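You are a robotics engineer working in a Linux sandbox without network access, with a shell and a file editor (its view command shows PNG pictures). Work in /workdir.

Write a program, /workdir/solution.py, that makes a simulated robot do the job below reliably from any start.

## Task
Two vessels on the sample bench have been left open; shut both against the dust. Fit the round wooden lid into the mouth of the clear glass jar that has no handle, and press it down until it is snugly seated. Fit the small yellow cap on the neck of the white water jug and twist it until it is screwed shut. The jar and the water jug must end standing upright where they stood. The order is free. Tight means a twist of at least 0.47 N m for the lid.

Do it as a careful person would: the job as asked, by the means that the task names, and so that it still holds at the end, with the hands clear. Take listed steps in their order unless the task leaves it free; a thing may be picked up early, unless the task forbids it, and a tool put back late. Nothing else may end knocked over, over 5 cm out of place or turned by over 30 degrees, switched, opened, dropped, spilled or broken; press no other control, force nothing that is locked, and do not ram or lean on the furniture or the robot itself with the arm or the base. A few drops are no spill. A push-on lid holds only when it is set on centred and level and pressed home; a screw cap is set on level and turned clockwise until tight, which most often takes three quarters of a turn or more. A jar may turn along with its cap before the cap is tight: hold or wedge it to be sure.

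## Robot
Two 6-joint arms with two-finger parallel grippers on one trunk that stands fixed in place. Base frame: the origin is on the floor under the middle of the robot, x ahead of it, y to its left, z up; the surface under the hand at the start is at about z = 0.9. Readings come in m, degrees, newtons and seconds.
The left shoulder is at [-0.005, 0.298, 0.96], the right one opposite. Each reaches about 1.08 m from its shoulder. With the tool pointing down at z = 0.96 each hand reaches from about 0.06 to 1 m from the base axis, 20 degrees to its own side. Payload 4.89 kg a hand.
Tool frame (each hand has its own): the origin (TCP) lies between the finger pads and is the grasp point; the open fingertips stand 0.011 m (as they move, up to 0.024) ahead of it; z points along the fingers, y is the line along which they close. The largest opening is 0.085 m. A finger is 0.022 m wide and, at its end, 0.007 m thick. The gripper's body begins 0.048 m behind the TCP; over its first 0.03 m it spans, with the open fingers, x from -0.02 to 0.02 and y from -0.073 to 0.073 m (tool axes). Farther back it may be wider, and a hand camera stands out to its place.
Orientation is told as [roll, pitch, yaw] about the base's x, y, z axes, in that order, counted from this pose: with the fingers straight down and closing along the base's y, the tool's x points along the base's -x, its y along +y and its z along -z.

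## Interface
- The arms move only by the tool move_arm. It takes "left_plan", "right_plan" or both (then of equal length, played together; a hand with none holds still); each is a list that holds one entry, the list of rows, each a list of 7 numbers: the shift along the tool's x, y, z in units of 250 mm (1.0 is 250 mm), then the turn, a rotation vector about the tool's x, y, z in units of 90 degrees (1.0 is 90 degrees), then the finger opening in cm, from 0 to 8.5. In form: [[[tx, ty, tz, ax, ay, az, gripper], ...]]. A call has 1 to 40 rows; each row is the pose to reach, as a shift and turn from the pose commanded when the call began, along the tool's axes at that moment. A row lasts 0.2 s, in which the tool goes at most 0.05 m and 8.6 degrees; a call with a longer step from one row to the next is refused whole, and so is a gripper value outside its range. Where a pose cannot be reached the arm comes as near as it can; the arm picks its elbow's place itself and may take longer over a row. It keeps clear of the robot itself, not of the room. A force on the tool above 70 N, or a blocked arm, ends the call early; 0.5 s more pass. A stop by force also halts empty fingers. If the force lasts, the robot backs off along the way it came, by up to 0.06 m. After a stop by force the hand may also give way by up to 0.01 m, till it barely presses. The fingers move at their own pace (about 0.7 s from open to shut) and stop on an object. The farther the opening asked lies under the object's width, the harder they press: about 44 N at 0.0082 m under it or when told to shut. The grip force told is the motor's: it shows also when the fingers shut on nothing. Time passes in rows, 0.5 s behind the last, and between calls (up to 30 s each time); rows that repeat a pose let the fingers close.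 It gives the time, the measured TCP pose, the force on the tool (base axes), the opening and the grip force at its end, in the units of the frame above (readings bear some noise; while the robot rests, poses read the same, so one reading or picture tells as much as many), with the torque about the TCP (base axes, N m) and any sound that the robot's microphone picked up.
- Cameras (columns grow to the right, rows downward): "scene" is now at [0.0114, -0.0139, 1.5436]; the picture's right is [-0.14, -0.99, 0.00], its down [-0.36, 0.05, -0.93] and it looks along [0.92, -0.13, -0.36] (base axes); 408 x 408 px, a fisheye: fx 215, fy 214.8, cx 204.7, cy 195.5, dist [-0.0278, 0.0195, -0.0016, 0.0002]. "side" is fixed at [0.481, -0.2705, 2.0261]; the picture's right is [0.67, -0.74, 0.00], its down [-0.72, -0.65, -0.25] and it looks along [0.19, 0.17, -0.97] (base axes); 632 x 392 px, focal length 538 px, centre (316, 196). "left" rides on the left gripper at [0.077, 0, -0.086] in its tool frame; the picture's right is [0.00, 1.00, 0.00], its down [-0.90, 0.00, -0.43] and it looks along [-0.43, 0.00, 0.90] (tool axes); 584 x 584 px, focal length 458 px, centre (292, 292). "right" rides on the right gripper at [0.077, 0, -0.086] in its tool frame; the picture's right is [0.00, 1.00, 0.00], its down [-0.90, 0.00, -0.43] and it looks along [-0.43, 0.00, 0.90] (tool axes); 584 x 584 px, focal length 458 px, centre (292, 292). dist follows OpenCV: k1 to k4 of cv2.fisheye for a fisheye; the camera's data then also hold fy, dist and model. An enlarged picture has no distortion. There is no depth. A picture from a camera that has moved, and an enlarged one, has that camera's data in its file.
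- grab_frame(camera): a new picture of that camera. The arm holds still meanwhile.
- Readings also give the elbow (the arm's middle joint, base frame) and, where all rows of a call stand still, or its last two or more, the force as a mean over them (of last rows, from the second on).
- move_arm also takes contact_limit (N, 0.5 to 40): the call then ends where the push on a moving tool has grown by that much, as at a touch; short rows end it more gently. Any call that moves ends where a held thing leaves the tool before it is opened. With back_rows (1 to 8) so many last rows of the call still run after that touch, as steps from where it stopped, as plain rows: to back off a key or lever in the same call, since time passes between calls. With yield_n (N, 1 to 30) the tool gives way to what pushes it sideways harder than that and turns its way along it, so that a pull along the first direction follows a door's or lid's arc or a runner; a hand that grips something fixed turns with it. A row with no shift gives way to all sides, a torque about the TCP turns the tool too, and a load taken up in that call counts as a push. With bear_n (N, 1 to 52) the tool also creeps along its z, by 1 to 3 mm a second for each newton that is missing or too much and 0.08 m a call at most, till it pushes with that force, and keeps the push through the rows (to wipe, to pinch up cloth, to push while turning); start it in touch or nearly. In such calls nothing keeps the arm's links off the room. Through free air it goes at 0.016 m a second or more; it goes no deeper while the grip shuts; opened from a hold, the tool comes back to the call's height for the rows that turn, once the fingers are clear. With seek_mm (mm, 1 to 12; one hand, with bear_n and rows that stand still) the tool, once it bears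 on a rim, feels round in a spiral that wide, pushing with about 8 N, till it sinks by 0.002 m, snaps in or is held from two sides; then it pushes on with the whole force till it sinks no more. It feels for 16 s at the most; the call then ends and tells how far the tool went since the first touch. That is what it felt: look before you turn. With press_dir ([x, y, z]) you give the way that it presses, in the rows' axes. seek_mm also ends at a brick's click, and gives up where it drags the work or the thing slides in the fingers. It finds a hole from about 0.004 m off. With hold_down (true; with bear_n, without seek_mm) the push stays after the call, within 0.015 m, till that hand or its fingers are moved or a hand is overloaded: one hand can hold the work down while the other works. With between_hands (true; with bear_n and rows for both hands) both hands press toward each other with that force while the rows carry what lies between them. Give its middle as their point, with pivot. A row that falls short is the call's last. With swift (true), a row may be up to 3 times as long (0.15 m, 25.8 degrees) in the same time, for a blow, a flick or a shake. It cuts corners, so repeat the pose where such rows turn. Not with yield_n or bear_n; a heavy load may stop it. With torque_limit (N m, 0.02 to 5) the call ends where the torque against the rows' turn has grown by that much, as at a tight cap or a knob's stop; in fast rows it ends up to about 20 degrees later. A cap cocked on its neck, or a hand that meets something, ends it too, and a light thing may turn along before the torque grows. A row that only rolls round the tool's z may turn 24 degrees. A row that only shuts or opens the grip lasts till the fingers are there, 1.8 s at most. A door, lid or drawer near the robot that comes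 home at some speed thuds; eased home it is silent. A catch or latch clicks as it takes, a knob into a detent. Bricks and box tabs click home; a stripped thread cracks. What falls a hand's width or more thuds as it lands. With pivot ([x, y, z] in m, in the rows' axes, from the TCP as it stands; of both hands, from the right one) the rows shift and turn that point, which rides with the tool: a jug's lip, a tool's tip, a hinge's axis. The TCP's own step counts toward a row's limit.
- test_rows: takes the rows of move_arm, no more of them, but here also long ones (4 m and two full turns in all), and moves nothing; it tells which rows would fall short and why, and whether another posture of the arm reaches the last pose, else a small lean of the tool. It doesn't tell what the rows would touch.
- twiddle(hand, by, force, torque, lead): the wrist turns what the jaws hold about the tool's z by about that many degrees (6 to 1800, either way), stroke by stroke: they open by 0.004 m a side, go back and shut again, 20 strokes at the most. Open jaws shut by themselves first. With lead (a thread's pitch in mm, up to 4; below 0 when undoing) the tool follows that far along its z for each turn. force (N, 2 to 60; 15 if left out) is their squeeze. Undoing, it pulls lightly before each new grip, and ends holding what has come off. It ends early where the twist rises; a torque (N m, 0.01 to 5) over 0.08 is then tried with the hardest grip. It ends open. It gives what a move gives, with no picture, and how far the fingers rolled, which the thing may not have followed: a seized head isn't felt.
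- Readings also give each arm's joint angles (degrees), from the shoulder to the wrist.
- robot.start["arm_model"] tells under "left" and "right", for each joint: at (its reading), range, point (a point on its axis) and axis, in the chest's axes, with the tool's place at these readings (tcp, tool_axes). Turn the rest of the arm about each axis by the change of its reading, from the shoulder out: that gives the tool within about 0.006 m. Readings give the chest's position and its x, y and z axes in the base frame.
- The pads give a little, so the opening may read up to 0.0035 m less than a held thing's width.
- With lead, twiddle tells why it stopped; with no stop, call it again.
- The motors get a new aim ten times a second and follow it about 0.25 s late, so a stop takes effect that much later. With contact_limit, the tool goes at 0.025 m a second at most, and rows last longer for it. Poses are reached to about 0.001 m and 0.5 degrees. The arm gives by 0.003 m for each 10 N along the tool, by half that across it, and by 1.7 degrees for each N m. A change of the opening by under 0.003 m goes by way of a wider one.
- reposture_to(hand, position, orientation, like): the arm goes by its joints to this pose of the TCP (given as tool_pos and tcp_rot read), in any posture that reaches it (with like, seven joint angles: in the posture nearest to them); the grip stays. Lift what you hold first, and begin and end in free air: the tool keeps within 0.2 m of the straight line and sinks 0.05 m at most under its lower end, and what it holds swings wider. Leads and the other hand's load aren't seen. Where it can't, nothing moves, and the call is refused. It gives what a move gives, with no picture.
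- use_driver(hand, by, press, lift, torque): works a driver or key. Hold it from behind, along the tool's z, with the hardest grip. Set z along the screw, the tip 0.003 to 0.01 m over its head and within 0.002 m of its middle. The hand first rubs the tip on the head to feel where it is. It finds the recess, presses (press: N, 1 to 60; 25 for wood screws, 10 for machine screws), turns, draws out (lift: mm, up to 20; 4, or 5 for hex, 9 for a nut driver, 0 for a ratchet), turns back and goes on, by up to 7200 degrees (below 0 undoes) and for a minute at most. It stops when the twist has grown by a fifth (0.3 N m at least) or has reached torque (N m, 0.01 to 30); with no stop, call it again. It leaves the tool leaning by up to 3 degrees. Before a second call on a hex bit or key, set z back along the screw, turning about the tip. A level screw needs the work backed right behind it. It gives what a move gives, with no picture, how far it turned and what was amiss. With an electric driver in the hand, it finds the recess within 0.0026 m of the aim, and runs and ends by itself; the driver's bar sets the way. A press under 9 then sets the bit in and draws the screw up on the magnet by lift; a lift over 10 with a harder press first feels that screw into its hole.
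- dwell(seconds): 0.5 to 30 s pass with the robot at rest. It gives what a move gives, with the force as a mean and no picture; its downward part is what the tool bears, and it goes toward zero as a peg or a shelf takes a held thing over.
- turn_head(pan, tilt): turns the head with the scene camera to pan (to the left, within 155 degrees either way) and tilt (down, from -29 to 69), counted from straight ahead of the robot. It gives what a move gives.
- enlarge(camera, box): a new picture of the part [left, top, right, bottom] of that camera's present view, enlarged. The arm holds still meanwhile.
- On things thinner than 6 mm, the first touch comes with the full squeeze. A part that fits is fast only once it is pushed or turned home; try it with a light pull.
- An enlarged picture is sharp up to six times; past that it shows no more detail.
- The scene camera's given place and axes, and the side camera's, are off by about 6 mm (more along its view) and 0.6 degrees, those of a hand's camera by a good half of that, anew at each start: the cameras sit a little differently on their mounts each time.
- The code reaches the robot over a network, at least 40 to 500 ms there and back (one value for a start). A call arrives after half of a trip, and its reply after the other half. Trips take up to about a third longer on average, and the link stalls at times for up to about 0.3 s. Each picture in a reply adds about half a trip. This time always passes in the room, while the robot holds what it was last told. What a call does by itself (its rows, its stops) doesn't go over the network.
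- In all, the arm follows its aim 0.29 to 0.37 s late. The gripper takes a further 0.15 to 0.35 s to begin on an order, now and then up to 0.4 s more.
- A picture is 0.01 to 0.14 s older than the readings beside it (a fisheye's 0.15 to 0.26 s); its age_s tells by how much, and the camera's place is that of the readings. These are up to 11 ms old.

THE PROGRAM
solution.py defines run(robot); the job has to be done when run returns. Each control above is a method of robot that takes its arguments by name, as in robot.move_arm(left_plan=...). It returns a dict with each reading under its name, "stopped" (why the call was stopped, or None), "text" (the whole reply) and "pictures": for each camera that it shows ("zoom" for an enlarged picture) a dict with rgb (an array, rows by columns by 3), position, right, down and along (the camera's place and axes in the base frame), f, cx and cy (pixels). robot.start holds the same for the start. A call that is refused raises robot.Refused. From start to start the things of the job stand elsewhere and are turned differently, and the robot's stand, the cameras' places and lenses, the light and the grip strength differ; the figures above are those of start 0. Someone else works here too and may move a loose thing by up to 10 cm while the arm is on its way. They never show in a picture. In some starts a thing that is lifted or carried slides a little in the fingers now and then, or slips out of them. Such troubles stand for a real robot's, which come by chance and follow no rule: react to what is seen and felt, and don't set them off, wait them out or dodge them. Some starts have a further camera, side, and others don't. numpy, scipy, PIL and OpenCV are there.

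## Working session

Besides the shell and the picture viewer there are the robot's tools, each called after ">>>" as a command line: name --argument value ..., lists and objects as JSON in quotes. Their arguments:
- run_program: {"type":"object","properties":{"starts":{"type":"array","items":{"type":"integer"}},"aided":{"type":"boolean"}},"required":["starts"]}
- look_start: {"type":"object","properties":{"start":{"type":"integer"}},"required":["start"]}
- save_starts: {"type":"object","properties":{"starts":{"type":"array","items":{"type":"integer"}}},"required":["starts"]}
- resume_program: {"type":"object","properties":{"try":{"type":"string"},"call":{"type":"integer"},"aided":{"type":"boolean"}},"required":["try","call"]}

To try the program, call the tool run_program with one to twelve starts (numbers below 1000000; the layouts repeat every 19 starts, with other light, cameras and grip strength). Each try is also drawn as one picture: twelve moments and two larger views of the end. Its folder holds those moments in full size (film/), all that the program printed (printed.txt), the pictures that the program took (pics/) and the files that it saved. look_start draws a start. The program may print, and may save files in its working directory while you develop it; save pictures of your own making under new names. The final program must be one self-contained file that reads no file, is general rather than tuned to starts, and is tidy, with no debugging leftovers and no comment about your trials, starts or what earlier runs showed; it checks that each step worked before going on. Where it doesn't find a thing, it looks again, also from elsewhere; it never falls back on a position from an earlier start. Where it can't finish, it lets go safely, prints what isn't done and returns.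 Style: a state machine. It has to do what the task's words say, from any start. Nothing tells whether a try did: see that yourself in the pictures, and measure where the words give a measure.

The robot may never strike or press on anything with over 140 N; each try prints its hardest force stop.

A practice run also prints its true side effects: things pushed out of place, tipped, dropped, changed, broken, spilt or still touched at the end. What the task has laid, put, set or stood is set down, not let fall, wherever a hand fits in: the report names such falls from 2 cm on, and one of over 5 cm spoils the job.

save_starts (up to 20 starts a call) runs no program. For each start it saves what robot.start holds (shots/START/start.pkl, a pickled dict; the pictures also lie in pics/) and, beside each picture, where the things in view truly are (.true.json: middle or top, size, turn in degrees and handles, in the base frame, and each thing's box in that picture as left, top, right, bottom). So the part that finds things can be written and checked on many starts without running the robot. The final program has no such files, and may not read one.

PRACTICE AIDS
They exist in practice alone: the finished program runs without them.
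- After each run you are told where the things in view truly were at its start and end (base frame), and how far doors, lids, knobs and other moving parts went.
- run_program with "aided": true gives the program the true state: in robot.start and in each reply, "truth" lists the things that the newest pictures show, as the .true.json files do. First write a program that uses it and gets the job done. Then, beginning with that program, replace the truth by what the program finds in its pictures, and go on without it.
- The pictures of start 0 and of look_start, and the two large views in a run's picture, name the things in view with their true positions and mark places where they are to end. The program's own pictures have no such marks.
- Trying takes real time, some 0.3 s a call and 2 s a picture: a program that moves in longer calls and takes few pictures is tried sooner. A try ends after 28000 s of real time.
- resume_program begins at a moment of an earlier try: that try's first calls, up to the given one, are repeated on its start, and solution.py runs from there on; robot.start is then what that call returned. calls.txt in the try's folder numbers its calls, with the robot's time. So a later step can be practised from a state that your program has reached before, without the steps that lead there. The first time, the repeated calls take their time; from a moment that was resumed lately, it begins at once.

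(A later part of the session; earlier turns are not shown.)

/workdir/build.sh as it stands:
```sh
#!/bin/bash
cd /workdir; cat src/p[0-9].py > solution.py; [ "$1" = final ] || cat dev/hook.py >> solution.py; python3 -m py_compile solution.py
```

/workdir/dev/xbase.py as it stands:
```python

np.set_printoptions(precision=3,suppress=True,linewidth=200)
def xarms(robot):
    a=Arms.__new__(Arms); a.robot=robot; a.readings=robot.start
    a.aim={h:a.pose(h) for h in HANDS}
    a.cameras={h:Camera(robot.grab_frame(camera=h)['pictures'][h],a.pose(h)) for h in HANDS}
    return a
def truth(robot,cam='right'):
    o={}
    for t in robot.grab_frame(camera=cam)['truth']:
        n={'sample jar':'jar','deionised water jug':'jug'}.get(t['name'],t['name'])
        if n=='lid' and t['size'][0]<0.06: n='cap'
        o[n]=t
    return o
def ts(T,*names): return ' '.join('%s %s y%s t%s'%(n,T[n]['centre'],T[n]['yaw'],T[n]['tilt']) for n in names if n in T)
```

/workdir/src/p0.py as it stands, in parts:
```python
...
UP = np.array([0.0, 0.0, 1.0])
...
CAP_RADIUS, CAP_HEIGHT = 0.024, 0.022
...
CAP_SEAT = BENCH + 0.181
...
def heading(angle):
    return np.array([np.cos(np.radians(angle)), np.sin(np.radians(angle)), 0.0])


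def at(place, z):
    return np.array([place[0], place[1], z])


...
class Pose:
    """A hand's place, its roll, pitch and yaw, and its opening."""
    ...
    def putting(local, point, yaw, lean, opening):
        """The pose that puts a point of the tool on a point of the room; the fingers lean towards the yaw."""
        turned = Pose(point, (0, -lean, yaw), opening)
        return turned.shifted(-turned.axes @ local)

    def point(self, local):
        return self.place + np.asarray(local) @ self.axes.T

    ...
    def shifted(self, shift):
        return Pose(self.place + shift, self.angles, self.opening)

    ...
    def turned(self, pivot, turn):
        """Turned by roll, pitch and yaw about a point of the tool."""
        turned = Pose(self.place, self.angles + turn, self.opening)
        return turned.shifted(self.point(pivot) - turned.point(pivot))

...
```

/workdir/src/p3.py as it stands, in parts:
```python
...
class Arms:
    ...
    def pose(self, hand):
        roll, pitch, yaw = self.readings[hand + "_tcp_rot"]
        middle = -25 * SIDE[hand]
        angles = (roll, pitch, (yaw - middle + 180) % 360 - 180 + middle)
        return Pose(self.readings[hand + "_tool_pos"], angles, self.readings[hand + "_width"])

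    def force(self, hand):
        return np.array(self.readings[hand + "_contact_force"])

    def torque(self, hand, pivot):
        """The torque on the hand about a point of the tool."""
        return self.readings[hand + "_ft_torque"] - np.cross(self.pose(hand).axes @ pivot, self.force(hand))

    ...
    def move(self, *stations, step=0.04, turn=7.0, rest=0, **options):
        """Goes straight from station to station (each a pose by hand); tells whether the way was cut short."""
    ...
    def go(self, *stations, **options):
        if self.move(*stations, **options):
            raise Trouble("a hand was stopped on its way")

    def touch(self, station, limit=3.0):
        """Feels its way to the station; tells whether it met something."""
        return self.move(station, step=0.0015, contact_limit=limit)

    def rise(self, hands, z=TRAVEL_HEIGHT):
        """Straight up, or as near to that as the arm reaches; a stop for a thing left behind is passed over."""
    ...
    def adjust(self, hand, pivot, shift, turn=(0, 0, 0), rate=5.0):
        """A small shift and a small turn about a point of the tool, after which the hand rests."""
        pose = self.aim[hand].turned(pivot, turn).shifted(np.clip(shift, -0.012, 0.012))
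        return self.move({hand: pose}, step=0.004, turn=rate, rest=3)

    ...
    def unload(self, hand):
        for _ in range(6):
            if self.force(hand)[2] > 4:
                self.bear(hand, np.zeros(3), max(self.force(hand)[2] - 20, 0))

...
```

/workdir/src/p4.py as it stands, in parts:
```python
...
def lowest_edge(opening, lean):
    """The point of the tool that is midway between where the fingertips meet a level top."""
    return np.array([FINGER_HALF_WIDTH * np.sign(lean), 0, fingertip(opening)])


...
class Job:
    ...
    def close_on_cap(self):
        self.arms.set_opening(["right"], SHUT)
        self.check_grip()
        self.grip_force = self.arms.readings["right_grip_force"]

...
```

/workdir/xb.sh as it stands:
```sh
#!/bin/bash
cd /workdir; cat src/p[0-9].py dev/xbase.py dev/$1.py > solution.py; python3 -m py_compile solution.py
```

>>> resume_program --try "030_start57" --call 112 --aided true

```text
start 57: the program ran to its end; ended at 346 s after 42 calls; force stops 0; side effects: none; picture: runs/031_start57/film.png
truly, at the start (base frame, m): sample jar middle [0.599, 0.01, 0.982], turned 109.0 degrees; deionised water jug middle [0.853, -0.358, 0.999], turned -86.0 degrees; lid middle [0.54, -0.2, 0.911], turned 90.0 degrees; lid middle [0.58, 0.16, 0.913], turned 90.0 degrees; measuring jug middle [0.624, -0.42, 0.972], turned -70.0 degrees; sponge middle [0.54, 0.3, 0.916]
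truly, at the end (base frame, m): sample jar middle [0.6, 0.01, 0.982], turned 110.0 degrees; deionised water jug middle [0.846, -0.363, 0.999], turned -86.0 degrees; lid middle [0.846, -0.363, 1.091], turned -180.0 degrees; analyser plug middle [1.039, -0.44, 1.06], turned 90.0 degrees; analyser cord middle [0.917, -0.488, 0.944]; measuring jug middle [0.624, -0.42, 0.972], turned -70.0 degrees; sponge middle [0.54, 0.3, 0.916]; ink pad middle [0.804, -0.06, 0.908], turned -90.0 degrees; analyser hood middle [0.758, -0.74, 1.019], turned to -0.0 degrees (shut 0.0, open 95.0); moisture analyser middle [0.75, -0.74, 0.942], turned 90.0 degrees; bottom left reference sample cabinet drawer middle [0.996, -0.728, 1.387], slid to 0.0 (shut 0.0, open 0.125)
truly, parts that move: sample scale tare button slides from 0 (shut) to 2 (open) mm: -0 at the start, -0 to -0 on the way, -0 at the end; bottom left reference sample cabinet drawer slides from 0 (shut) to 125 (open) mm: 0 at the start, 0 to 0 on the way, 0 at the end; analyser hood turns from 0 (shut) to 95 (open) degrees: -0 at the start, -0 to -0 on the way, -0 at the end; left sample bench drawer slides from 0 (shut) to 415 (open) mm: 0 at the start, 0 to 0 on the way, 0 at the end; right sample bench drawer slides from 0 (shut) to 415 (open) mm: 0 at the start, 0 to 0 on the way, 0 at the end
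4  30.5] 
0 1 0 0      F [ 2.  -1.6 59.6] M [-0.13  0.11 -0.05] w 0.037 14.7 d [-0.7  1.4 -3.6] [ -1.6 -23.5  30.5] 
0 -2 0 0     F [ 3.5  2.6 59.7] M [-0.18  0.05 -0.01] w 0.0361 12.9 d [-0.7  1.  -3.4] [ -1.2 -23.6  30.6] 
0 -2 0 0     F [ 3.4  4.4 61.4] M [-0.18  0.03 -0.03] w 0.0356 12.1 d [-0.8  0.8 -3.4] [ -1.  -23.6  30.6] 
0 2 0 0      F [ 2.1  2.7 59.9] M [-0.16 -0.03 -0.12] w 0.0363 12.6 d [-0.8  0.9 -3.6] [ -1.3 -23.4  30.6] 
0 0 1 0      F [ 1.1  1.  60.3] M [-0.19  0.04 -0.24] w 0.0363 12.1 d [-0.8  0.4 -3.6] [ -0.7 -23.6  30.7] 
0 0 1 0      F [ 1.3 -1.8 58.4] M [-0.13  0.01 -0.02] w 0.0366 13.0 d [-0.9 -0.8 -3.6] [  0.6 -23.8  30.7] 
0 0 -2 0     F [ 1.3  4.1 60.9] M [-0.2   0.08  0.01] w 0.0366 13.2 d [-0.9  1.3 -3.8] [ -1.6 -23.6  30.7] 
0 0 -2 0     F [-0.7  4.9 55.7] M [-0.15  0.03  0.08] w 0.039 16.6 d [-0.5  2.  -4.4] [ -3.1 -23.4  30.7] 
0 0 2 0      F [-1.2  5.  60.8] M [-0.31  0.03 -0.03] w 0.0384 14.7 d [-0.9  1.5 -4.2] [ -1.8 -23.7  30.6] 
0 0 0 4      F [ 0.9  2.2 59.2] M [-0.45  0.04  0.38] w 0.038 14.3 d [-0.8  1.4 -4.2] [ -1.7 -23.7  27.6] 
0 0 0 2      F [ 2.9  1.8 59.1] M [-0.61  0.09  0.35] w 0.038 13.4 d [-0.1  1.5 -4.2] [ -2.1 -23.9  25.5] 
0 0 0 2      F [ 5.7  0.9 60.3] M [-0.54  0.08  0.34] w 0.0384 13.7 d [ 0.1  1.1 -4.5] [ -2.  -24.   23.7] 
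0 0 0 2      F [ 5.9  0.4 61. ] M [-0.64  0.1   0.4 ] w 0.0384 14.0 d [ 0.4  0.7 -4.6] [ -2.3 -24.   21.8] 
0 0 1 1      F [ 5.9 -1.7 60.7] M [-0.52  0.08  0.32] w 0.0389 14.5 d [ 0.8 -0.8 -4.5] [ -1.1 -24.2  20.5] 
0 0 1 1      F [ 6.7 -5.  59.2] M [-0.45  0.09  0.34] w 0.0389 14.9 d [ 0.8 -1.4 -4.4] [ -0.2 -24.2  19.7] 
0 0 -2 1     F [ 3.3 -1.5 58.5] M [-0.56  0.09  0.31] w 0.0389 14.3 d [ 1.3 -0.4 -4.7] [ -2.2 -24.   18.6] 
0 0 -2 1     F [ 6.9 -0.3 58.4] M [-0.69  0.06  0.23] w 0.0385 12.7 d [ 1.5  0.8 -5. ] [ -4.5 -24.2  17.5] 
0 0 2 1      F [ 9.  -1.7 59.6] M [-0.62  0.09  0.28] w 0.0387 13.9 d [ 1.5 -0.9 -4.9] [ -2.4 -24.4  16.7] 
0 1 0 1      F [10.1 -4.9 61.8] M [-0.65  0.15  0.43] w 0.0396 15.2 d [ 1.5 -0.8 -5.1] [ -2.6 -24.5  15.8] 
0 1 0 1      F [ 9.2 -5.4 60.8] M [-0.74  0.1   0.33] w 0.0391 14.7 d [ 1.8 -0.9 -5.1] [ -2.7 -24.6  14.9] 
0 -2 0 1     F [10.7 -4.6 58.2] M [-0.58  0.12  0.28] w 0.0391 15.3 d [ 2.  -1.8 -4.9] [ -2.5 -24.6  13.8] 
0 -2 0 1     F [11.3 -0.8 60.9] M [-0.37  0.15  0.19] w 0.0391 16.1 d [ 2.3 -3.  -5.1] [ -1.8 -24.6  12.2] 
0 2 0 1      F [10.7 -7.1 59.6] M [-0.56  0.09  0.28] w 0.0389 15.6 d [ 2.1 -2.4 -5.2] [ -2.4 -24.7  11.4] 
89.0 94.0
```

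```bash
cd /workdir && head -8 runs/031_start57/printed.txt; cat runs/031_start57/calls.txt | sed -n '110,125p' | cut -c1-200
```

```text
0 0 0 0      F [ 1.6 -1.5 18.3] M [ 0.05 -0.   -0.03] w 0.0334 2.6 d [-0.8  0.3 -2.6] [ -0.2 -22.4  30.2] 
0 0 0 0      F [ 0.4  0.6 36.4] M [ 0.   -0.   -0.09] w 0.0351 6.6 d [-0.9  0.5 -3.1] [ -0.6 -22.9  30.3] 
0 0 0 0      F [ 3.3  1.1 57.6] M [-0.09  0.   -0.08] w 0.0358 12.2 d [-0.7  1.1 -3.4] [ -1.2 -23.5  30.4] 
0 0 0 0      F [ 0.6  0.9 58.5] M [-0.09  0.01 -0.07] w 0.0358 12.4 d [-0.8  1.  -3.4] [ -1.1 -23.4  30.4] 
0 0 0 0      F [ 1.5  1.9 59.3] M [-0.12  0.13 -0.06] w 0.0358 12.7 d [-0.8  1.  -3.4] [ -1.1 -23.4  30.5] 
0 1 0 0      F [ 0.5  0.7 60.5] M [-0.16  0.04  0.  ] w 0.0361 13.8 d [-0.7  1.3 -3.5] [ -1.3 -23.4  30.5] 
0 1 0 0      F [ 2.  -1.6 59.6] M [-0.13  0.11 -0.05] w 0.037 14.7 d [-0.7  1.4 -3.6] [ -1.6 -23.5  30.5] 
0 -2 0 0     F [ 3.5  2.6 59.7] M [-0.18  0.05 -0.01] w 0.0361 12.9 d [-0.7  1.  -3.4] [ -1.2 -23.6  30.6] 
110 266.1 s move_arm
111 267.8 s move_arm
112 270.0 s move_arm
113 270.4 s grab_frame
114 270.9 s grab_frame
115 272.6 s move_arm
116 273.0 s grab_frame
117 274.9 s move_arm
118 276.1 s move_arm
119 278.6 s move_arm
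120 280.7 s move_arm
121 283.1 s move_arm
122 285.8 s move_arm
123 287.6 s move_arm
124 289.3 s move_arm
125 291.2 s move_arm
```

```bash
cd /workdir && cat > dev/x1.py <<'EOF'
def run(robot):
    a=xarms(robot); top=CAP_SEAT+CAP_HEIGHT; G=29; LOG=open('log.txt','w')
    def rel():
        T=truth(robot); return T, (T['jug']['yaw']-T['cap']['yaw']+180)%360-180
    a.rise(['right'],top+0.06)
    def trial(lean,roll,off,W0=0.038,KA=0.0002,n=5):
        T,r0=rel(); c=np.array(T['cap']['centre'][:2])
        W=W0-0.175*np.cos(np.radians(lean))/G; tips=lowest_edge(W,lean); want=Pose.putting(tips,at(c,top)+off/1000*heading(120),30,lean,W).turned(tips,(roll,0,0))
        on=lambda h:{'right':want.shifted(h*UP)}
        a.go(on(0.03),rest=3); a.go(on(0.006)); a.touch(on(-0.012))
        def step(F,turn=0):
            q=a.pose('right'); f=a.force('right'); h=heading(q.angles[2]); l=heading(q.angles[2]+90)
            a.adjust('right',tips,0.0005*(f[2]-F)*UP+KA*(f@h)*h+0.6*((want.point(tips)-q.point(tips))@l)*l,(0.7*(roll-q.angles[0]),0,-turn),rate=2.5)
            f=a.force('right'); m=a.torque('right',tips); q=a.pose('right'); h=heading(q.angles[2]); l=heading(q.angles[2]+90); d=q.point(tips)-at(c,top)
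            print('F',np.array([f@h,f@l,f[2]]).round(1),'M',np.array([m@h,m@l,m[2]]).round(2),'w',q.opening,a.readings['right_grip_force'],'d',(np.array([d@h,d@l,d[2]])*1000).round(1),q.angles,a.readings['stopped'] or '',file=LOG)
            return m[2],m@h,q.opening
        print('==',lean,roll,off,file=LOG)
        for f in (25,50,62,62): s=step(f)
        r=np.array([step(62,t) for t in [5]+[2.5]*n])
        a.unload('right'); a.rise(['right'],top+0.06); T1,r1=rel()
        print(lean,roll,off,'M0 %.2f'%s[1],'tw',r[:,0].round(2),'M0 %.2f w %.4f'%tuple(r[-1,1:]),r0,r1,(np.array(T1['cap']['centre'][:2])-c)*1000)
    for roll in (0,2,4):
        for off in (-1,0,1): trial(22,roll,off)
EOF
./xb.sh x1
```

```text
(no output)
```

>>> resume_program --try "030_start57" --call 112 --aided true

```text
start 57: the program ran to its end; ended at 623 s after 183 calls; force stops 0; side effects: none; picture: runs/032_start57/film.png
truly, at the start (base frame, m): sample jar middle [0.599, 0.01, 0.982], turned 109.0 degrees; deionised water jug middle [0.853, -0.358, 0.999], turned -86.0 degrees; lid middle [0.54, -0.2, 0.911], turned 90.0 degrees; lid middle [0.58, 0.16, 0.913], turned 90.0 degrees; measuring jug middle [0.624, -0.42, 0.972], turned -70.0 degrees; sponge middle [0.54, 0.3, 0.916]
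truly, at the end (base frame, m): sample jar middle [0.6, 0.01, 0.982], turned 110.0 degrees; deionised water jug middle [0.82, -0.349, 0.999], turned -124.0 degrees; lid middle [0.82, -0.349, 1.091], turned 138.0 degrees; analyser plug middle [1.039, -0.44, 1.06], turned 90.0 degrees; analyser cord middle [0.917, -0.488, 0.944]; measuring jug middle [0.624, -0.42, 0.972], turned -70.0 degrees; sponge middle [0.54, 0.3, 0.916]; ink pad middle [0.804, -0.06, 0.908], turned -90.0 degrees; analyser hood middle [0.758, -0.74, 1.019], turned to -0.0 degrees (shut 0.0, open 95.0); lid middle [0.599, 0.01, 1.068], turned 95.0 degrees
truly, parts that move: analyser hood turns from 0 (shut) to 95 (open) degrees: -0 at the start, -0 to -0 on the way, -0 at the end; right sample bench drawer slides from 0 (shut) to 415 (open) mm: 0 at the start, 0 to 0 on the way, 0 at the end; bottom left reference sample cabinet drawer slides from 0 (shut) to 125 (open) mm: 0 at the start, 0 to 0 on the way, 0 at the end
22 0 -1 M0 0.01 tw [0.45 0.43 0.55 0.51 0.48 0.43] M0 -0.33 w 0.0379 89.0 98.0 [0. 0.]
22 0 0 M0 0.12 tw [0.48 0.44 0.46 0.3  0.37 0.21] M0 -0.53 w 0.0390 98.0 98.0 [0. 0.]
22 0 1 M0 0.03 tw [0.47 0.41 0.4  0.42 0.29 0.1 ] M0 -0.47 w 0.0388 98.0 99.0 [0. 1.]
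22 2 -1 M0 -0.22 tw [0.39 0.42 0.41 0.35 0.35 0.35] M0 -0.45 w 0.0398 99.0 99.0 [-2.  0.]
22 2 0 M0 -0.13 tw [0.42 0.38 0.32 0.31 0.29 0.13] M0 -0.69 w 0.0383 99.0 98.0 [-2.  1.]
22 2 1 M0 -0.12 tw [0.46 0.43 0.39 0.38 0.33 0.32] M0 -0.54 w 0.0384 98.0 98.0 [-3.  1.]
22 4 -1 M0 -0.08 tw [0.41 0.43 0.47 0.5  0.26 0.19] M0 0.41 w 0.0397 98.0 99.0 [-4.  3.]
22 4 0 M0 -0.15 tw [0.05 0.31 0.34 0.48 0.58 0.51] M0 0.40 w 0.0386 99.0 99.0 [-8.  4.]
22 4 1 M0 0.01 tw [0.32 0.21 0.37 0.46 0.28 0.28] M0 0.41 w 0.0367 99.0 98.0 [-8.  4.]
```

```bash
cd /workdir && ./build.sh && head -34 runs/032_start57/log.txt | cut -c1-130; cat dev/x2.py | cut -c1-200 | head -40; ls dev/e*.py | tr '\n' ' '
```

```text
== 22 0 -1
F [ 1.4 -0.4 21. ] M [-0.01  0.   -0.  ] w 0.0332 2.4 d [-1.7 -0.5 -2.7] [ -0.3 -22.5  30.2] 
F [ 1.   1.7 38.4] M [-0.05  0.04 -0.06] w 0.0347 6.6 d [-1.7 -0.3 -3.2] [ -0.6 -22.9  30.3] 
F [-2.6  2.  57.9] M [ 0.01  0.01 -0.05] w 0.0356 11.6 d [-1.4 -0.9 -3.3] [ -0.3 -23.6  30.4] 
F [ 0.4 -0.8 61.2] M [ 0.01  0.06 -0.03] w 0.0366 13.1 d [-1.4 -0.7 -3.5] [ -0.3 -23.7  30.4] 
F [ 1.3  1.9 60.5] M [-0.21  0.08  0.45] w 0.0366 13.4 d [-1.3 -0.8 -3.6] [ -0.1 -23.6  26.5] 
F [ 0.6  1.1 62.6] M [-0.13  0.08  0.43] w 0.0372 14.3 d [-1.2 -0.9 -3.7] [  0.  -23.9  23.9] 
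F [ 1.5  0.4 62.9] M [-0.17  0.05  0.55] w 0.0372 13.3 d [-1.1 -1.2 -3.7] [  0.2 -23.9  21.6] 
F [ 2.2  1.4 59.8] M [-0.17 -0.02  0.51] w 0.0372 14.0 d [-0.8 -0.9 -3.7] [ -0.3 -23.9  19.3] 
F [ 0.4 -0.3 61.8] M [-0.28  0.01  0.48] w 0.0376 15.0 d [ 0.  -1.3 -3.9] [  0.  -24.2  16.5] 
F [ 3.  -2.2 61.2] M [-0.33  0.09  0.43] w 0.0379 14.9 d [ 0.8 -1.5 -3.9] [ -0.1 -24.3  13.9] 
== 22 0 0
F [ 0.8  0.4 19.6] M [-0.03  0.01 -0.03] w 0.0331 2.5 d [-0.4  0.4 -2.7] [ -0.3 -22.6  29.9] 
F [ 4.5  1.2 40. ] M [ 0.07  0.02 -0.24] w 0.0349 6.2 d [-0.2  0.8 -3.3] [ -0.9 -23.3  30.4] 
F [ 0.8  1.8 59.5] M [-0.04  0.06 -0.06] w 0.0361 12.1 d [-0.1  0.4 -3.7] [ -0.5 -23.8  30.4] 
F [-0.8  2.6 59.5] M [ 0.12  0.04 -0.16] w 0.0361 12.4 d [-0.2 -0.2 -3.7] [ -0.1 -23.6  30.6] 
F [ 2.8  2.4 58.6] M [-0.21 -0.07  0.48] w 0.0363 13.7 d [ 0.7  0.2 -3.9] [ -0.5 -24.2  26.9] 
F [ 1.3  1.6 62.4] M [-0.3   0.05  0.44] w 0.0374 14.4 d [ 1.2 -0.5 -4. ] [ -0.2 -24.1  24.3] 
F [ 7.   0.4 60.7] M [-0.28  0.09  0.46] w 0.0374 14.7 d [ 1.8 -0.7 -4. ] [ -0.3 -24.3  21.9] 
F [ 2.  -2.9 63.2] M [-0.33  0.09  0.3 ] w 0.039 17.3 d [ 2.8 -1.4 -4.6] [  0.1 -24.3  18.9] 
F [ 5.6 -4.1 60.3] M [-0.38 -0.05  0.37] w 0.039 16.3 d [ 3.4 -1.5 -4.8] [ -0.1 -24.4  16.6] 
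F [ 3.  -4.5 60.4] M [-0.53  0.05  0.21] w 0.039 16.3 d [ 4.2 -1.3 -5. ] [ -0.6 -24.7  13.8] 
== 22 0 1
F [ 1.4 -0.9 18.4] M [-0.01 -0.02 -0.01] w 0.0333 2.4 d [ 0.1  1.2 -2.9] [ -0.5 -22.4  30. ] 
F [ 1.6  0.1 37.8] M [ 0.03  0.02 -0.21] w 0.035 6.4 d [ 0.1  1.4 -3.3] [ -0.6 -22.8  30.3] 
F [ 4.9  0.8 58.3] M [ 0.   -0.05 -0.29] w 0.0365 11.9 d [ 0.3  1.6 -3.4] [ -0.8 -23.8  30.6] 
F [ 0.7 -1.9 59.7] M [ 0.03  0.07 -0.1 ] w 0.0372 13.3 d [ 0.2  1.  -3.9] [ -0.2 -23.7  30.7] 
F [ 1.1  0.9 63.6] M [-0.22  0.03  0.47] w 0.0381 15.3 d [ 1.3  0.6 -4.1] [ -0.3 -23.9  26.7] 
F [ 2.7 -0.7 59.4] M [-0.26 -0.05  0.41] w 0.0381 14.0 d [ 1.8  0.1 -4.2] [ -0.1 -24.   24.5] 
F [ 2.3 -1.  62.1] M [-0.42  0.06  0.4 ] w 0.039 16.5 d [ 2.4  0.3 -4.4] [ -0.5 -23.9  21.9] 
F [ 9.5 -5.5 60.5] M [-0.5   0.08  0.42] w 0.0385 14.9 d [ 2.9  0.1 -4.5] [ -0.3 -24.3  19.4] 
F [ 1.7 -5.6 62.3] M [-0.5   0.06  0.29] w 0.0396 17.8 d [ 3.9 -0.6 -5. ] [ -0.2 -24.2  16.9] 
F [ 4.9 -9.6 63.3] M [-0.47  0.08  0.1 ] w 0.0388 17.0 d [ 4.7 -0.6 -5. ] [ -0.3 -24.1  14.1] 
== 22 2 -1
def run(robot):
    a=xarms(robot); LOG=open('log.txt','w'); top=CAP_SEAT+CAP_HEIGHT
    def rel():
        T=truth(robot); return T, (T['jug']['yaw']-T['cap']['yaw']+180)%360-180
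    def trial(lean,F,turn,rate,limit,y0=50):
        T,r0=rel(); c=np.array(T['cap']['centre'][:2])
        P=lambda h,w:{'right':around_cap(c,1.08+h,y0,lean,w)}
        a.go(P(0.035,CAP_OPENING),rest=1); a.go(P(0.0,CAP_OPENING),step=0.008,rest=1); a.go({'right':a.aim['right'].opened(SHUT)},rest=3)
        piv=a.pose('right').local(at(c,1.091))*[1,0,1]
        def show(tag):
            f=a.force('right'); m=a.torque('right',piv); q=a.pose('right'); h=heading(q.angles[2]); l=heading(q.angles[2]+90); d=q.point(piv)-at(c,1.091)
            print(tag,'F',np.array([f@h,f@l,f[2]]).round(1),'M',np.array([m@h,m@l,m[2]]).round(2),'w',q.opening,a.readings['right_grip_force'],'d',(np.array([d@h,d@l,d[2]])*1000).round(1),q.angles,(a.
            return m[2]
        print('=====',lean,F,turn,rate,file=LOG)
        for k in range(3): a.bear('right',piv,F); show('load')
        tw=[]
        chunk=turn if rate>3.1 else 3*np.sign(turn)
        for k in range(int(round(turn/chunk))):
            n=int(np.ceil(abs(chunk)/min(rate,5)))
            sh=(a.force('right')[2]-F)*0.0005*UP
            st=[{'right':a.aim['right'].turned(piv,np.array([0,0,-chunk*s])).shifted(sh*s)} for s in np.arange(1,n+1)/n]
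            stop=a.move(*st,rest=2,torque_limit=limit); tw.append(show('turn'))
            if stop: break
        why=(a.readings['stopped'] or '')[:70]
        a.unload('right',piv); a.go({'right':a.aim['right'].opened(CAP_OPENING)},rest=2); a.rise(['right'],top+0.045)
        T1,r1=rel()
        print(lean,F,turn,rate,'tw',np.round(tw,2),why,'rel',r0,'->',r1,'jug',T['jug']['yaw'],'->',T1['jug']['yaw'],T1['jug']['centre'])
        return r1
    a.rise(['right'],top+0.045)
    for F,rate in ((16,3),(16,5),(20,5),(12,5),(20,3)):
        T,r=rel()
        if r>-22: trial(20,18,-30,5,2,y0=10)
        T,r=rel()
        trial(20,F,3*round((6-r)/3),rate,0.62)
dev/e1.py dev/e10.py dev/e11.py dev/e2.py dev/e3.py dev/e4.py dev/e5.py dev/e6.py dev/e7.py dev/e8.py dev/e9.py 
```

```bash
cd /workdir && cat > dev/xt.py <<'EOF'
def mk(robot,G):
    a=xarms(robot); top=CAP_SEAT+CAP_HEIGHT; LOG=open('log.txt','w')
    def rel():
        T=truth(robot); return T, (T['jug']['yaw']-T['cap']['yaw']+180)%360-180
    a.rise(['right'],top+0.06)
    def trial(lean,ah=0,ac=0,W0=0.038,KA=0.0002,KP=0,turns=(5,2.5,2.5,2.5,2.5),F=62,rate=2.5,yaw=30,FF=0):
        T,r0=rel(); c=np.array(T['cap']['centre'][:2])
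        W=W0-0.175*np.cos(np.radians(lean))/G; tips=lowest_edge(W,lean); want=Pose.putting(tips,at(c,top)+ac/1000*heading(yaw+90)+ah/1000*heading(yaw),yaw,lean,W)
        on=lambda h:{'right':want.shifted(h*UP)}
        a.go(on(0.03),rest=3); a.go(on(0.004)); a.touch(on(-0.012))
        def step(F,turn=0):
            q=a.pose('right'); f=a.force('right'); h=heading(q.angles[2]); l=heading(q.angles[2]+90); e=want.point(tips)-q.point(tips)
            a.adjust('right',tips,0.0005*(f[2]-F)*UP+(KA*(f@h)+KP*(e@h)-FF*(turn>4))*h+0.6*(e@l)*l,(-0.7*q.angles[0],0,-turn),rate=rate)
            f=a.force('right'); m=a.torque('right',tips); q=a.pose('right'); h=heading(q.angles[2]); l=heading(q.angles[2]+90); d=q.point(tips)-at(c,top)
            print('F',np.array([f@h,f@l,f[2]]).round(1),'M',np.array([m@h,m@l,m[2]]).round(2),'w',q.opening,a.readings['right_grip_force'],'d',(np.array([d@h,d@l,d[2]])*1000).round(1),q.angles,a.readings['stopped'] or '',file=LOG)
            return m[2],m@h,f@h,d@h*1000,q.opening
        print('==',lean,ah,ac,W0,KA,KP,file=LOG)
        for f in (25,50,F,F): s=step(f)
        r=np.array([step(F,t) for t in turns])
        a.unload('right'); a.rise(['right'],top+0.05); T1,r1=rel()
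        print(lean,ah,ac,W0,KA,KP,'tw',r[:,0].round(2),'M0 %.2f>%.2f Fa %.1f da %.1f w %.4f'%(s[1],*r[-1,1:]),r1,T1['jug']['yaw'],((np.array(T1['cap']['centre'][:2])-c)*1000).round())
    return trial
EOF
cat dev/xt.py > dev/x1.py; cat >> dev/x1.py <<'EOF'
def run(robot):
    t=mk(robot,29)
    t(22,KA=0,KP=0.6); t(22,ah=-3); t(22,ah=-3,KA=0,KP=0.6); t(22,W0=0.034,KA=0,KP=0.6)
    t(10,KA=0,KP=0.6); t(0,KA=0,KP=0.6); t(35,KA=0,KP=0.6); t(50,KA=0,KP=0.6); t(50)
EOF
./xb.sh x1
```

```text
(no output)
```

>>> resume_program --try "030_start57" --call 112 --aided true

```text
start 57: the program ran to its end; ended at 589 s after 171 calls; force stops 0; side effects: none; picture: runs/033_start57/film.png
truly, at the start (base frame, m): sample jar middle [0.599, 0.01, 0.982], turned 109.0 degrees; deionised water jug middle [0.853, -0.358, 0.999], turned -86.0 degrees; lid middle [0.54, -0.2, 0.911], turned 90.0 degrees; lid middle [0.58, 0.16, 0.913], turned 90.0 degrees; measuring jug middle [0.624, -0.42, 0.972], turned -70.0 degrees; sponge middle [0.54, 0.3, 0.916]
truly, at the end (base frame, m): sample jar middle [0.6, 0.01, 0.982], turned 110.0 degrees; deionised water jug middle [0.842, -0.371, 0.999], turned -106.0 degrees; lid middle [0.842, -0.371, 1.091], turned 153.0 degrees; analyser plug middle [1.039, -0.44, 1.06], turned 90.0 degrees; analyser cord middle [0.917, -0.488, 0.944]; measuring jug middle [0.624, -0.42, 0.972], turned -70.0 degrees; sponge middle [0.54, 0.3, 0.916]; analyser hood middle [0.758, -0.74, 1.019], turned to -0.0 degrees (shut 0.0, open 95.0); ink pad middle [0.804, -0.06, 0.908], turned -90.0 degrees; moisture analyser middle [0.75, -0.74, 0.942], turned 90.0 degrees
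truly, parts that move: analyser hood turns from 0 (shut) to 95 (open) degrees: -0 at the start, -0 to -0 on the way, -0 at the end; right sample bench drawer slides from 0 (shut) to 415 (open) mm: 0 at the start, 0 to 0 on the way, 0 at the end
22 0 0 0.038 0 0.6 tw [0.46 0.47 0.5  0.46 0.44] M0 -0.06>-0.26 Fa 2.7 da 1.0 w 0.0377 98.0 -85.0 [0. 0.]
22 -3 0 0.038 0.0002 0 tw [0.57 0.53 0.5  0.51 0.29] M0 0.08>-0.20 Fa 5.1 da -0.8 w 0.0361 99.0 -86.0 [0. 0.]
22 -3 0 0.038 0 0.6 tw [0.45 0.5  0.53 0.47 0.38] M0 0.03>-0.67 Fa 9.0 da -2.7 w 0.0364 100.0 -90.0 [-1. -2.]
22 0 0 0.034 0 0.6 tw [0.5  0.4  0.52 0.48 0.41] M0 0.06>-0.16 Fa 3.6 da -0.1 w 0.0334 100.0 -91.0 [ 0. -1.]
10 0 0 0.038 0 0.6 tw [0.54 0.56 0.56 0.36 0.51] M0 0.14>0.01 Fa -0.8 da 0.6 w 0.0389 100.0 -92.0 [0. 1.]
0 0 0 0.038 0 0.6 tw [0.61 0.52 0.55 0.52 0.5 ] M0 -0.21>-0.70 Fa 5.0 da -0.1 w 0.0368 101.0 -96.0 [-2.  0.]
35 0 0 0.038 0 0.6 tw [0.47 0.33 0.44 0.39 0.39] M0 0.20>-0.69 Fa 12.0 da 0.3 w 0.0365 101.0 -102.0 [-1. -4.]
50 0 0 0.038 0 0.6 tw [0.57 0.36 0.53 0.43 0.3 ] M0 0.20>-0.60 Fa 1.3 da -0.1 w 0.0371 101.0 -106.0 [-1. -2.]
50 0 0 0.038 0.0002 0 tw [0.53 0.53 0.45 0.43 0.45] M0 0.28>-0.42 Fa 1.8 da 3.5 w 0.0377 101.0 -106.0 [0. 0.]
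```

```bash
cd /workdir && cat > dev/x1.py <<'EOF'
def run(robot):
    G=29;a=xarms(robot); top=CAP_SEAT+CAP_HEIGHT; LOG=open('log.txt','w')
    def rel():
        T=truth(robot); return T, (T['jug']['yaw']-T['cap']['yaw']+180)%360-180
    a.rise(['right'],top+0.06)
    def trial(lean,turn,rate,limit,W0=0.038,F=62,yaw=30,ah=-1):
        T,r0=rel(); c=np.array(T['cap']['centre'][:2])
        W=W0-0.175*np.cos(np.radians(lean))/G; tips=lowest_edge(W,lean); want=Pose.putting(tips,at(c,top)+ah/1000*heading(yaw),yaw,lean,W)
        on=lambda h:{'right':want.shifted(h*UP)}
        a.go(on(0.03),rest=3); a.go(on(0.004)); a.touch(on(-0.012))
        def show():
            f=a.force('right'); m=a.torque('right',tips); q=a.pose('right'); h=heading(q.angles[2]); l=heading(q.angles[2]+90); d=q.point(tips)-at(c,top)
            print('F',np.array([f@h,f@l,f[2]]).round(1),'M',np.array([m@h,m@l,m[2]]).round(2),'w',q.opening,a.readings['right_grip_force'],'d',(np.array([d@h,d@l,d[2]])*1000).round(1),q.angles,a.readings['stopped'] or '',file=LOG)
            return m[2]
        def step(F,turn=0):
            q=a.pose('right'); f=a.force('right'); h=heading(q.angles[2]); l=heading(q.angles[2]+90); e=want.point(tips)-q.point(tips)
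            a.adjust('right',tips,0.0005*(f[2]-F)*UP+0.0002*(f@h)*h+0.6*(e@l)*l,(-0.7*q.angles[0],0,-turn),rate=2.5); return show()
        print('==',lean,turn,rate,limit,file=LOG)
        for f in (25,50,F,F): m0=step(f)
        n=int(np.ceil(turn/rate)); s=a.aim['right']
        a.move(*[{'right':s.turned(tips,np.array([0,0,-turn*k/n]))} for k in range(1,n+1)],turn=24,torque_limit=float(limit-m0)); o=[show()]; why=a.readings['stopped']; yy=a.pose('right').angles[2]
        if not why:
            for k in range(2): a.readings=robot.dwell(seconds=1.0); o.append(show())
        a.unload('right'); a.rise(['right'],top+0.05); T1,r1=rel()
        print(lean,turn,rate,limit,'m0 %.2f'%m0,np.round(o,2),'TRIP' if why else '',yy,r0,r1,T1['jug']['yaw'],((np.array(T1['cap']['centre'][:2])-c)*1000).round())
    trial(10,12,2,0.45); trial(10,12,2,0.55); trial(10,12,2,0.62); trial(10,12,2,0.7); trial(10,12,6,0.8); trial(22,12,6,0.8); trial(10,12,6,0.9,W0=0.041); trial(0,12,6,0.9,F=66)
EOF
./xb.sh x1
```

```text
(no output)
```

>>> resume_program --try "030_start57" --call 112 --aided true

```text
start 57: the program ran to its end; ended at 509 s after 136 calls; force stops 0; side effects: none; picture: runs/034_start57/film.png
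truly, at the start (base frame, m): sample jar middle [0.599, 0.01, 0.982], turned 109.0 degrees; deionised water jug middle [0.853, -0.358, 0.999], turned -86.0 degrees; lid middle [0.54, -0.2, 0.911], turned 90.0 degrees; lid middle [0.58, 0.16, 0.913], turned 90.0 degrees; measuring jug middle [0.624, -0.42, 0.972], turned -70.0 degrees; sponge middle [0.54, 0.3, 0.916]
truly, at the end (base frame, m): sample jar middle [0.6, 0.01, 0.982], turned 110.0 degrees; deionised water jug middle [0.849, -0.364, 0.999], turned -95.0 degrees; lid middle [0.849, -0.364, 1.091], turned 165.0 degrees; analyser plug middle [1.039, -0.44, 1.06], turned 90.0 degrees; analyser cord middle [0.917, -0.488, 0.944]; measuring jug middle [0.624, -0.42, 0.972], turned -70.0 degrees; sponge middle [0.54, 0.3, 0.916]; ink pad middle [0.804, -0.06, 0.908], turned -90.0 degrees; analyser hood middle [0.758, -0.74, 1.019], turned to -0.0 degrees (shut 0.0, open 95.0); moisture analyser middle [0.75, -0.74, 0.942], turned 90.0 degrees
truly, parts that move: analyser hood turns from 0 (shut) to 95 (open) degrees: -0 at the start, -0 to -0 on the way, -0 at the end; right sample bench drawer slides from 0 (shut) to 415 (open) mm: 0 at the start, 0 to 0 on the way, 0 at the end
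10 12 2 0.45 m0 0.02 [-0.04] TRIP 26.599999999999994 89.0 93.0 -85.0 [0. 0.]
10 12 2 0.55 m0 0.06 [-0.04] TRIP 28.400000000000006 93.0 95.0 -85.0 [0. 0.]
10 12 2 0.62 m0 -0.16 [0.51 0.35 0.29]  19.5 95.0 98.0 -85.0 [0. 0.]
10 12 2 0.7 m0 -0.08 [0.54 0.43 0.4 ]  19.30000000000001 98.0 99.0 -86.0 [0. 0.]
10 12 6 0.8 m0 -0.04 [0.56 0.39 0.27]  19.19999999999999 99.0 100.0 -86.0 [0. 0.]
22 12 6 0.8 m0 -0.06 [0.47 0.33 0.31]  20.0 100.0 100.0 -86.0 [0. 0.]
10 12 6 0.9 m0 0.00 [0.39 0.36 0.35]  19.0 100.0 100.0 -88.0 [-1. -1.]
0 12 6 0.9 m0 -0.00 [0.22 0.12 0.02]  18.400000000000006 100.0 100.0 -95.0 [3. 0.]
```

```bash
cd /workdir && cat > dev/xt.py <<'EOF'
def mk(robot,G):
    a=xarms(robot); top=CAP_SEAT+CAP_HEIGHT; LOG=open('log.txt','w')
    def rel():
        T=truth(robot); return T, (T['jug']['yaw']-T['cap']['yaw']+180)%360-180
    a.rise(['right'],top+0.06)
    def trial(lean,turn=5,ah=0,ac=0,W0=0.038,F=62,yaw=30,n=6,quiet=False):
        T,r0=rel(); c=np.array(T['cap']['centre'][:2])
        W=W0-0.175*np.cos(np.radians(lean))/G; tips=lowest_edge(W,lean); want=Pose.putting(tips,at(c,top)+ac/1000*heading(yaw+90)+ah/1000*heading(yaw),yaw,lean,W)
        on=lambda h:{'right':want.shifted(h*UP)}
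        a.go(on(0.03),rest=2); a.go(on(0.004)); a.touch(on(-0.012))
        def step(F,turn=0):
            q=a.pose('right'); f=a.force('right'); h=heading(q.angles[2]); l=heading(q.angles[2]+90); e=want.point(tips)-q.point(tips)
            sh=np.clip(0.0005*(f[2]-F)*UP+0.0002*(f@h)*h+0.6*(e@l)*l,-0.012,0.012)
            a.move({'right':a.aim['right'].turned(tips,(-0.7*q.angles[0],0,-turn)).shifted(sh)},step=0.004,turn=3,rest=0 if turn else 2)
            f=a.force('right'); m=a.torque('right',tips); q=a.pose('right'); h=heading(q.angles[2]); l=heading(q.angles[2]+90); d=q.point(tips)-at(c,top)
            print('F',np.array([f@h,f@l,f[2]]).round(1),'M',np.array([m@h,m@l,m[2]]).round(2),'w',q.opening,a.readings['right_grip_force'],'d',(np.array([d@h,d@l,d[2]])*1000).round(1),q.angles,a.readings['stopped'] or '',file=LOG)
            return m[2],m@h,f@h,d@h*1000,q.opening
        print('==',lean,turn,ah,ac,W0,file=LOG)
        for f in (25,50,F,F): s=step(f)
        r=[]
        for k in range(n):
            r.append(step(F,turn)); t=[x[0] for x in r]
            if turn>0 and max(t)>0.35 and np.argmax(t)<len(t)-2: break
        r=np.array(r)
        a.unload('right'); a.rise(['right'],top+0.05); T1,r1=rel()
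        if not quiet: print(lean,turn,ah,ac,W0,'tw',r[:,0].round(2),'M0 %.2f>%.2f Fa %.1f da %.1f w %.4f'%(s[1],*r[-1,1:]),r0,r1,T1['jug']['yaw']-T['jug']['yaw'],((np.array(T1['cap']['centre'][:2])-c)*1000).round())
    return trial
EOF
cat dev/xt.py > dev/x1.py; cat >> dev/x1.py <<'EOF'
def run(robot):
    t=mk(robot,29)
    for lean in (10,22):
        for ah,ac in ((0,0),(-1.5,1.5),(1.5,-1.5)):
            t(lean,ah=ah,ac=ac); t(10,turn=-6,n=3,yaw=15,quiet=True)
EOF
./xb.sh x1; grep -n "tighten\|==" runs/018_start2/log.txt | head -3; for r in 019 020 021 022; do head -c 200 runs/${r}_start2/printed.txt | head -2; wc -l runs/${r}_start2/calls.txt; done; grep "== " runs/017_start2/log.txt | tr '\n' ' '
```

```text
14 0.03 62 0.3 1 tw [ 0.06  0.05  0.07  0.04  0.06 -0.02  0.1   0.05  0.01  0.08  0.05  0.07  0.05  0.04  0.08  0.05  0.02  0.07 -0.07  0.01] w 0.0360 roll -0.21 jug [0.823, -0.095, 0.999] y-165.0 t0 450 runs/019_start2/calls.txt
20 16 42 3 tw [0.06 0.06 0.05 0.09 0.19 0.2  0.19 0.19 0.3  0.22 0.24 0.25 0.33 0.28]  rel -35.0 -> -17.0 jug -165.0 -> 172.0 [0.822, -0.095, 0.999]
20 18 -30 5 tw [-0.04]  rel -17.0 -> -34.0 jug 172.529 runs/020_start2/calls.txt
55 0.036 60 tw [0.13 0.26 0.33 0.4  0.4  0.32 0.4  0.43 0.45 0.36] w 0.0409 roll -1.05 rel -35.0 -9.0 jug -176.0
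55 0.036 60 tw [0.35 0.76 0.48 0.45 0.38] w 0.0404 roll 1.17 rel -9.0 -8.0 jug -162.0
512 runs/021_start2/calls.txt
50 0.036 60 tw [0.03 0.08 0.14 0.25 0.41 0.46 0.53 0.51 0.45 0.43 0.33] w 0.0421 roll -0.91 rel -35.0 -10.0 jug -165.0
50 0.036 60 tw [0.41 0.53 0.32 0.31 0.1  0.39] w 0.0420 roll 0.87 rel -10.0 -10.0514 runs/022_start2/calls.txt
== survey #0 == reach_for_lid #14 == grasp_lid #18 == let_go #21 == survey #22 == reach_for_lid #37 == grasp_lid #41 == let_go #44 == survey #45 == reach_for_lid #60 == grasp_lid #64 == let_go #67 == survey #68 == reach_for_lid #83 == grasp_lid #87 == let_go #90 == survey #91 == reach_for_lid #106 == grasp_lid #110 == carry_lid #117 == hover_lid #118 == seat_lid #124 == check_lid #128 == press_lid #130 == reach_for_cap #141 == grasp_cap #144 == hover_cap #151 == set_cap #157 == run_cap_down #159 == tighten_cap #177 == let_go #203 == survey #204 == let_go #242 == survey #242 == let_go #280 == survey #280 == let_go #318 == survey #318 == let_go #356 == retire #356 
```

>>> resume_program --try "030_start57" --call 112 --aided true

```text
start 57: the program ran to its end; ended at 639 s after 217 calls; force stops 0; side effects: none; picture: runs/035_start57/film.png
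truly, at the start (base frame, m): sample jar middle [0.599, 0.01, 0.982], turned 109.0 degrees; deionised water jug middle [0.853, -0.358, 0.999], turned -86.0 degrees; lid middle [0.54, -0.2, 0.911], turned 90.0 degrees; lid middle [0.58, 0.16, 0.913], turned 90.0 degrees; measuring jug middle [0.624, -0.42, 0.972], turned -70.0 degrees; sponge middle [0.54, 0.3, 0.916]
truly, at the end (base frame, m): sample jar middle [0.6, 0.01, 0.982], turned 110.0 degrees; deionised water jug middle [0.844, -0.361, 0.999], turned -84.0 degrees; lid middle [0.844, -0.361, 1.091], turned 176.0 degrees; analyser plug middle [1.039, -0.44, 1.06], turned 90.0 degrees; analyser cord middle [0.917, -0.488, 0.944]; measuring jug middle [0.624, -0.42, 0.972], turned -70.0 degrees; sponge middle [0.54, 0.3, 0.916]; ink pad middle [0.804, -0.06, 0.908], turned -90.0 degrees; analyser hood middle [0.758, -0.74, 1.019], turned to -0.0 degrees (shut 0.0, open 95.0); moisture analyser middle [0.75, -0.74, 0.942], turned 90.0 degrees
truly, parts that move: analyser hood turns from 0 (shut) to 95 (open) degrees: -0 at the start, -0 to -0 on the way, -0 at the end; right sample bench drawer slides from 0 (shut) to 415 (open) mm: 0 at the start, 0 to 0 on the way, 0 at the end
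10 5 0 0 0.038 tw [0.46 0.59 0.69 0.66 0.49] M0 0.14>-0.08 Fa 0.9 da -0.9 w 0.0386 89.0 100.0 0.0 [0. 0.]
10 5 -1.5 1.5 0.038 tw [0.66 0.5  0.26] M0 0.12>0.01 Fa -0.7 da -2.7 w 0.0395 101.0 100.0 -1.0 [0. 0.]
10 5 1.5 -1.5 0.038 tw [0.57 0.51 0.45] M0 0.10>-0.23 Fa 6.0 da 4.2 w 0.0396 100.0 100.0 -1.0 [0. 0.]
22 5 0 0 0.038 tw [0.61 0.54 0.41] M0 0.03>-0.26 Fa 6.3 da 2.8 w 0.0393 100.0 101.0 0.0 [0. 0.]
22 5 -1.5 1.5 0.038 tw [0.58 0.52 0.48] M0 0.02>-0.45 Fa 7.7 da 1.5 w 0.0384 100.0 101.0 0.0 [0. 0.]
22 5 1.5 -1.5 0.038 tw [0.5  0.55 0.41 0.44] M0 -0.19>-0.51 Fa 9.9 da 7.0 w 0.0388 100.0 100.0 -1.0 [0. 0.]
```

```bash
cd /workdir && cat dev/xt.py > dev/x1.py; cat >> dev/x1.py <<'EOF'
def run(robot):
    t=mk(robot,26)
    t(10,n=10,yaw=50)
    for lean,ah,ac in ((10,-1.5,1.5),(10,1.5,-1.5),(10,-1.5,-1.5),(22,-1,0),(34,-1,0)): t(lean,ah=ah,ac=ac,yaw=50)
EOF
./xb.sh x1; grep -m3 " g[2-4][0-9]" runs/017_start2/log.txt | cut -c1-150 | tail -1
```

```text
  #135 t281 L [0.5337, 0.007, 1.1048] [-0.5, 0.0, -41.1] F[-0.4, -0.4, 1.2] T[0.01, -0.02, 0.01] w0.0001 g21.6 ['heard: snap', 'stopped in row 13 (lef
```

>>> resume_program --try "017_start2" --call 177 --aided true

```text
start 2: the program ran to its end; ended at 545 s after 131 calls; force stops 0; side effects: none; picture: runs/036_start2/film.png
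truly, at the start (base frame, m): sample jar middle [0.533, 0.007, 0.982], turned 80.0 degrees; deionised water jug middle [0.821, -0.095, 0.999], turned -164.0 degrees; measuring jug middle [0.58, -0.308, 0.972], turned -70.0 degrees; lid middle [0.58, 0.21, 0.913], turned 90.0 degrees; lid middle [0.54, -0.15, 0.911], turned 90.0 degrees
truly, at the end (base frame, m): sample jar middle [0.533, 0.007, 0.982], turned 80.0 degrees; deionised water jug middle [0.823, -0.095, 0.999], turned -165.0 degrees; lid middle [0.823, -0.095, 1.091], turned -114.0 degrees; ink pad middle [0.76, 0.052, 0.908], turned -90.0 degrees; lid middle [0.533, 0.007, 1.068], turned 94.0 degrees; spray bottle trigger middle [0.98, 0.187, 1.125], turned to -0.0 degrees (shut 0.0, open 20.0); spray bottle middle [0.98, 0.15, 1.035], turned -90.0 degrees; measuring jug middle [0.58, -0.308, 0.972], turned -70.0 degrees; rubber stamp middle [0.78, 0.192, 0.939], turned -90.0 degrees; sponge middle [0.54, 0.35, 0.916]; analyser plug middle [1.039, -0.39, 1.06], turned 90.0 degrees; analyser cord middle [0.917, -0.438, 0.944]
truly, parts that move: sample scale tare button slides from 0 (shut) to 2 (open) mm: -0 at the start, -0 to -0 on the way, -0 at the end; left sample bench drawer slides from 0 (shut) to 415 (open) mm: 0 at the start, 0 to 0 on the way, 0 at the end; right sample bench drawer slides from 0 (shut) to 415 (open) mm: 0 at the start, 0 to 0 on the way, 0 at the end; spray bottle trigger turns from 0 (shut) to 20 (open) degrees: -0 at the start, -0 to -0 on the way, -0 at the end
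10 5 0 0 0.038 tw [0.07 0.02 0.01 0.07 0.06 0.04 0.02 0.02 0.05 0.06] M0 0.03>-0.04 Fa -0.2 da -0.1 w 0.0370 110.0 160.0 0.0 [0. 0.]
10 5 -1.5 1.5 0.038 tw [0.06 0.07 0.04 0.02 0.1  0.05] M0 -0.07>0.21 Fa -3.2 da -1.6 w 0.0366 160.0 -170.0 0.0 [0. 0.]
10 5 1.5 -1.5 0.038 tw [-0.04 -0.04  0.02 -0.02  0.08  0.06] M0 0.28>-0.15 Fa 0.6 da 7.7 w 0.0891 -170.0 -140.0 0.0 [0. 0.]
10 5 -1.5 -1.5 0.038 tw [0.04 0.06 0.03 0.04 0.04 0.06] M0 0.03>0.15 Fa -0.1 da -1.2 w 0.0380 -140.0 -110.0 0.0 [0. 0.]
22 5 -1 0 0.038 tw [0.03 0.03 0.01 0.07 0.07 0.04] M0 -0.16>-0.08 Fa 0.4 da -0.5 w 0.0370 -110.0 -81.0 0.0 [0. 0.]
34 5 -1 0 0.038 tw [0.04 0.07 0.1  0.05 0.08 0.02] M0 0.09>0.07 Fa -1.2 da -0.3 w 0.0368 -81.0 -51.0 0.0 [0. 0.]
```

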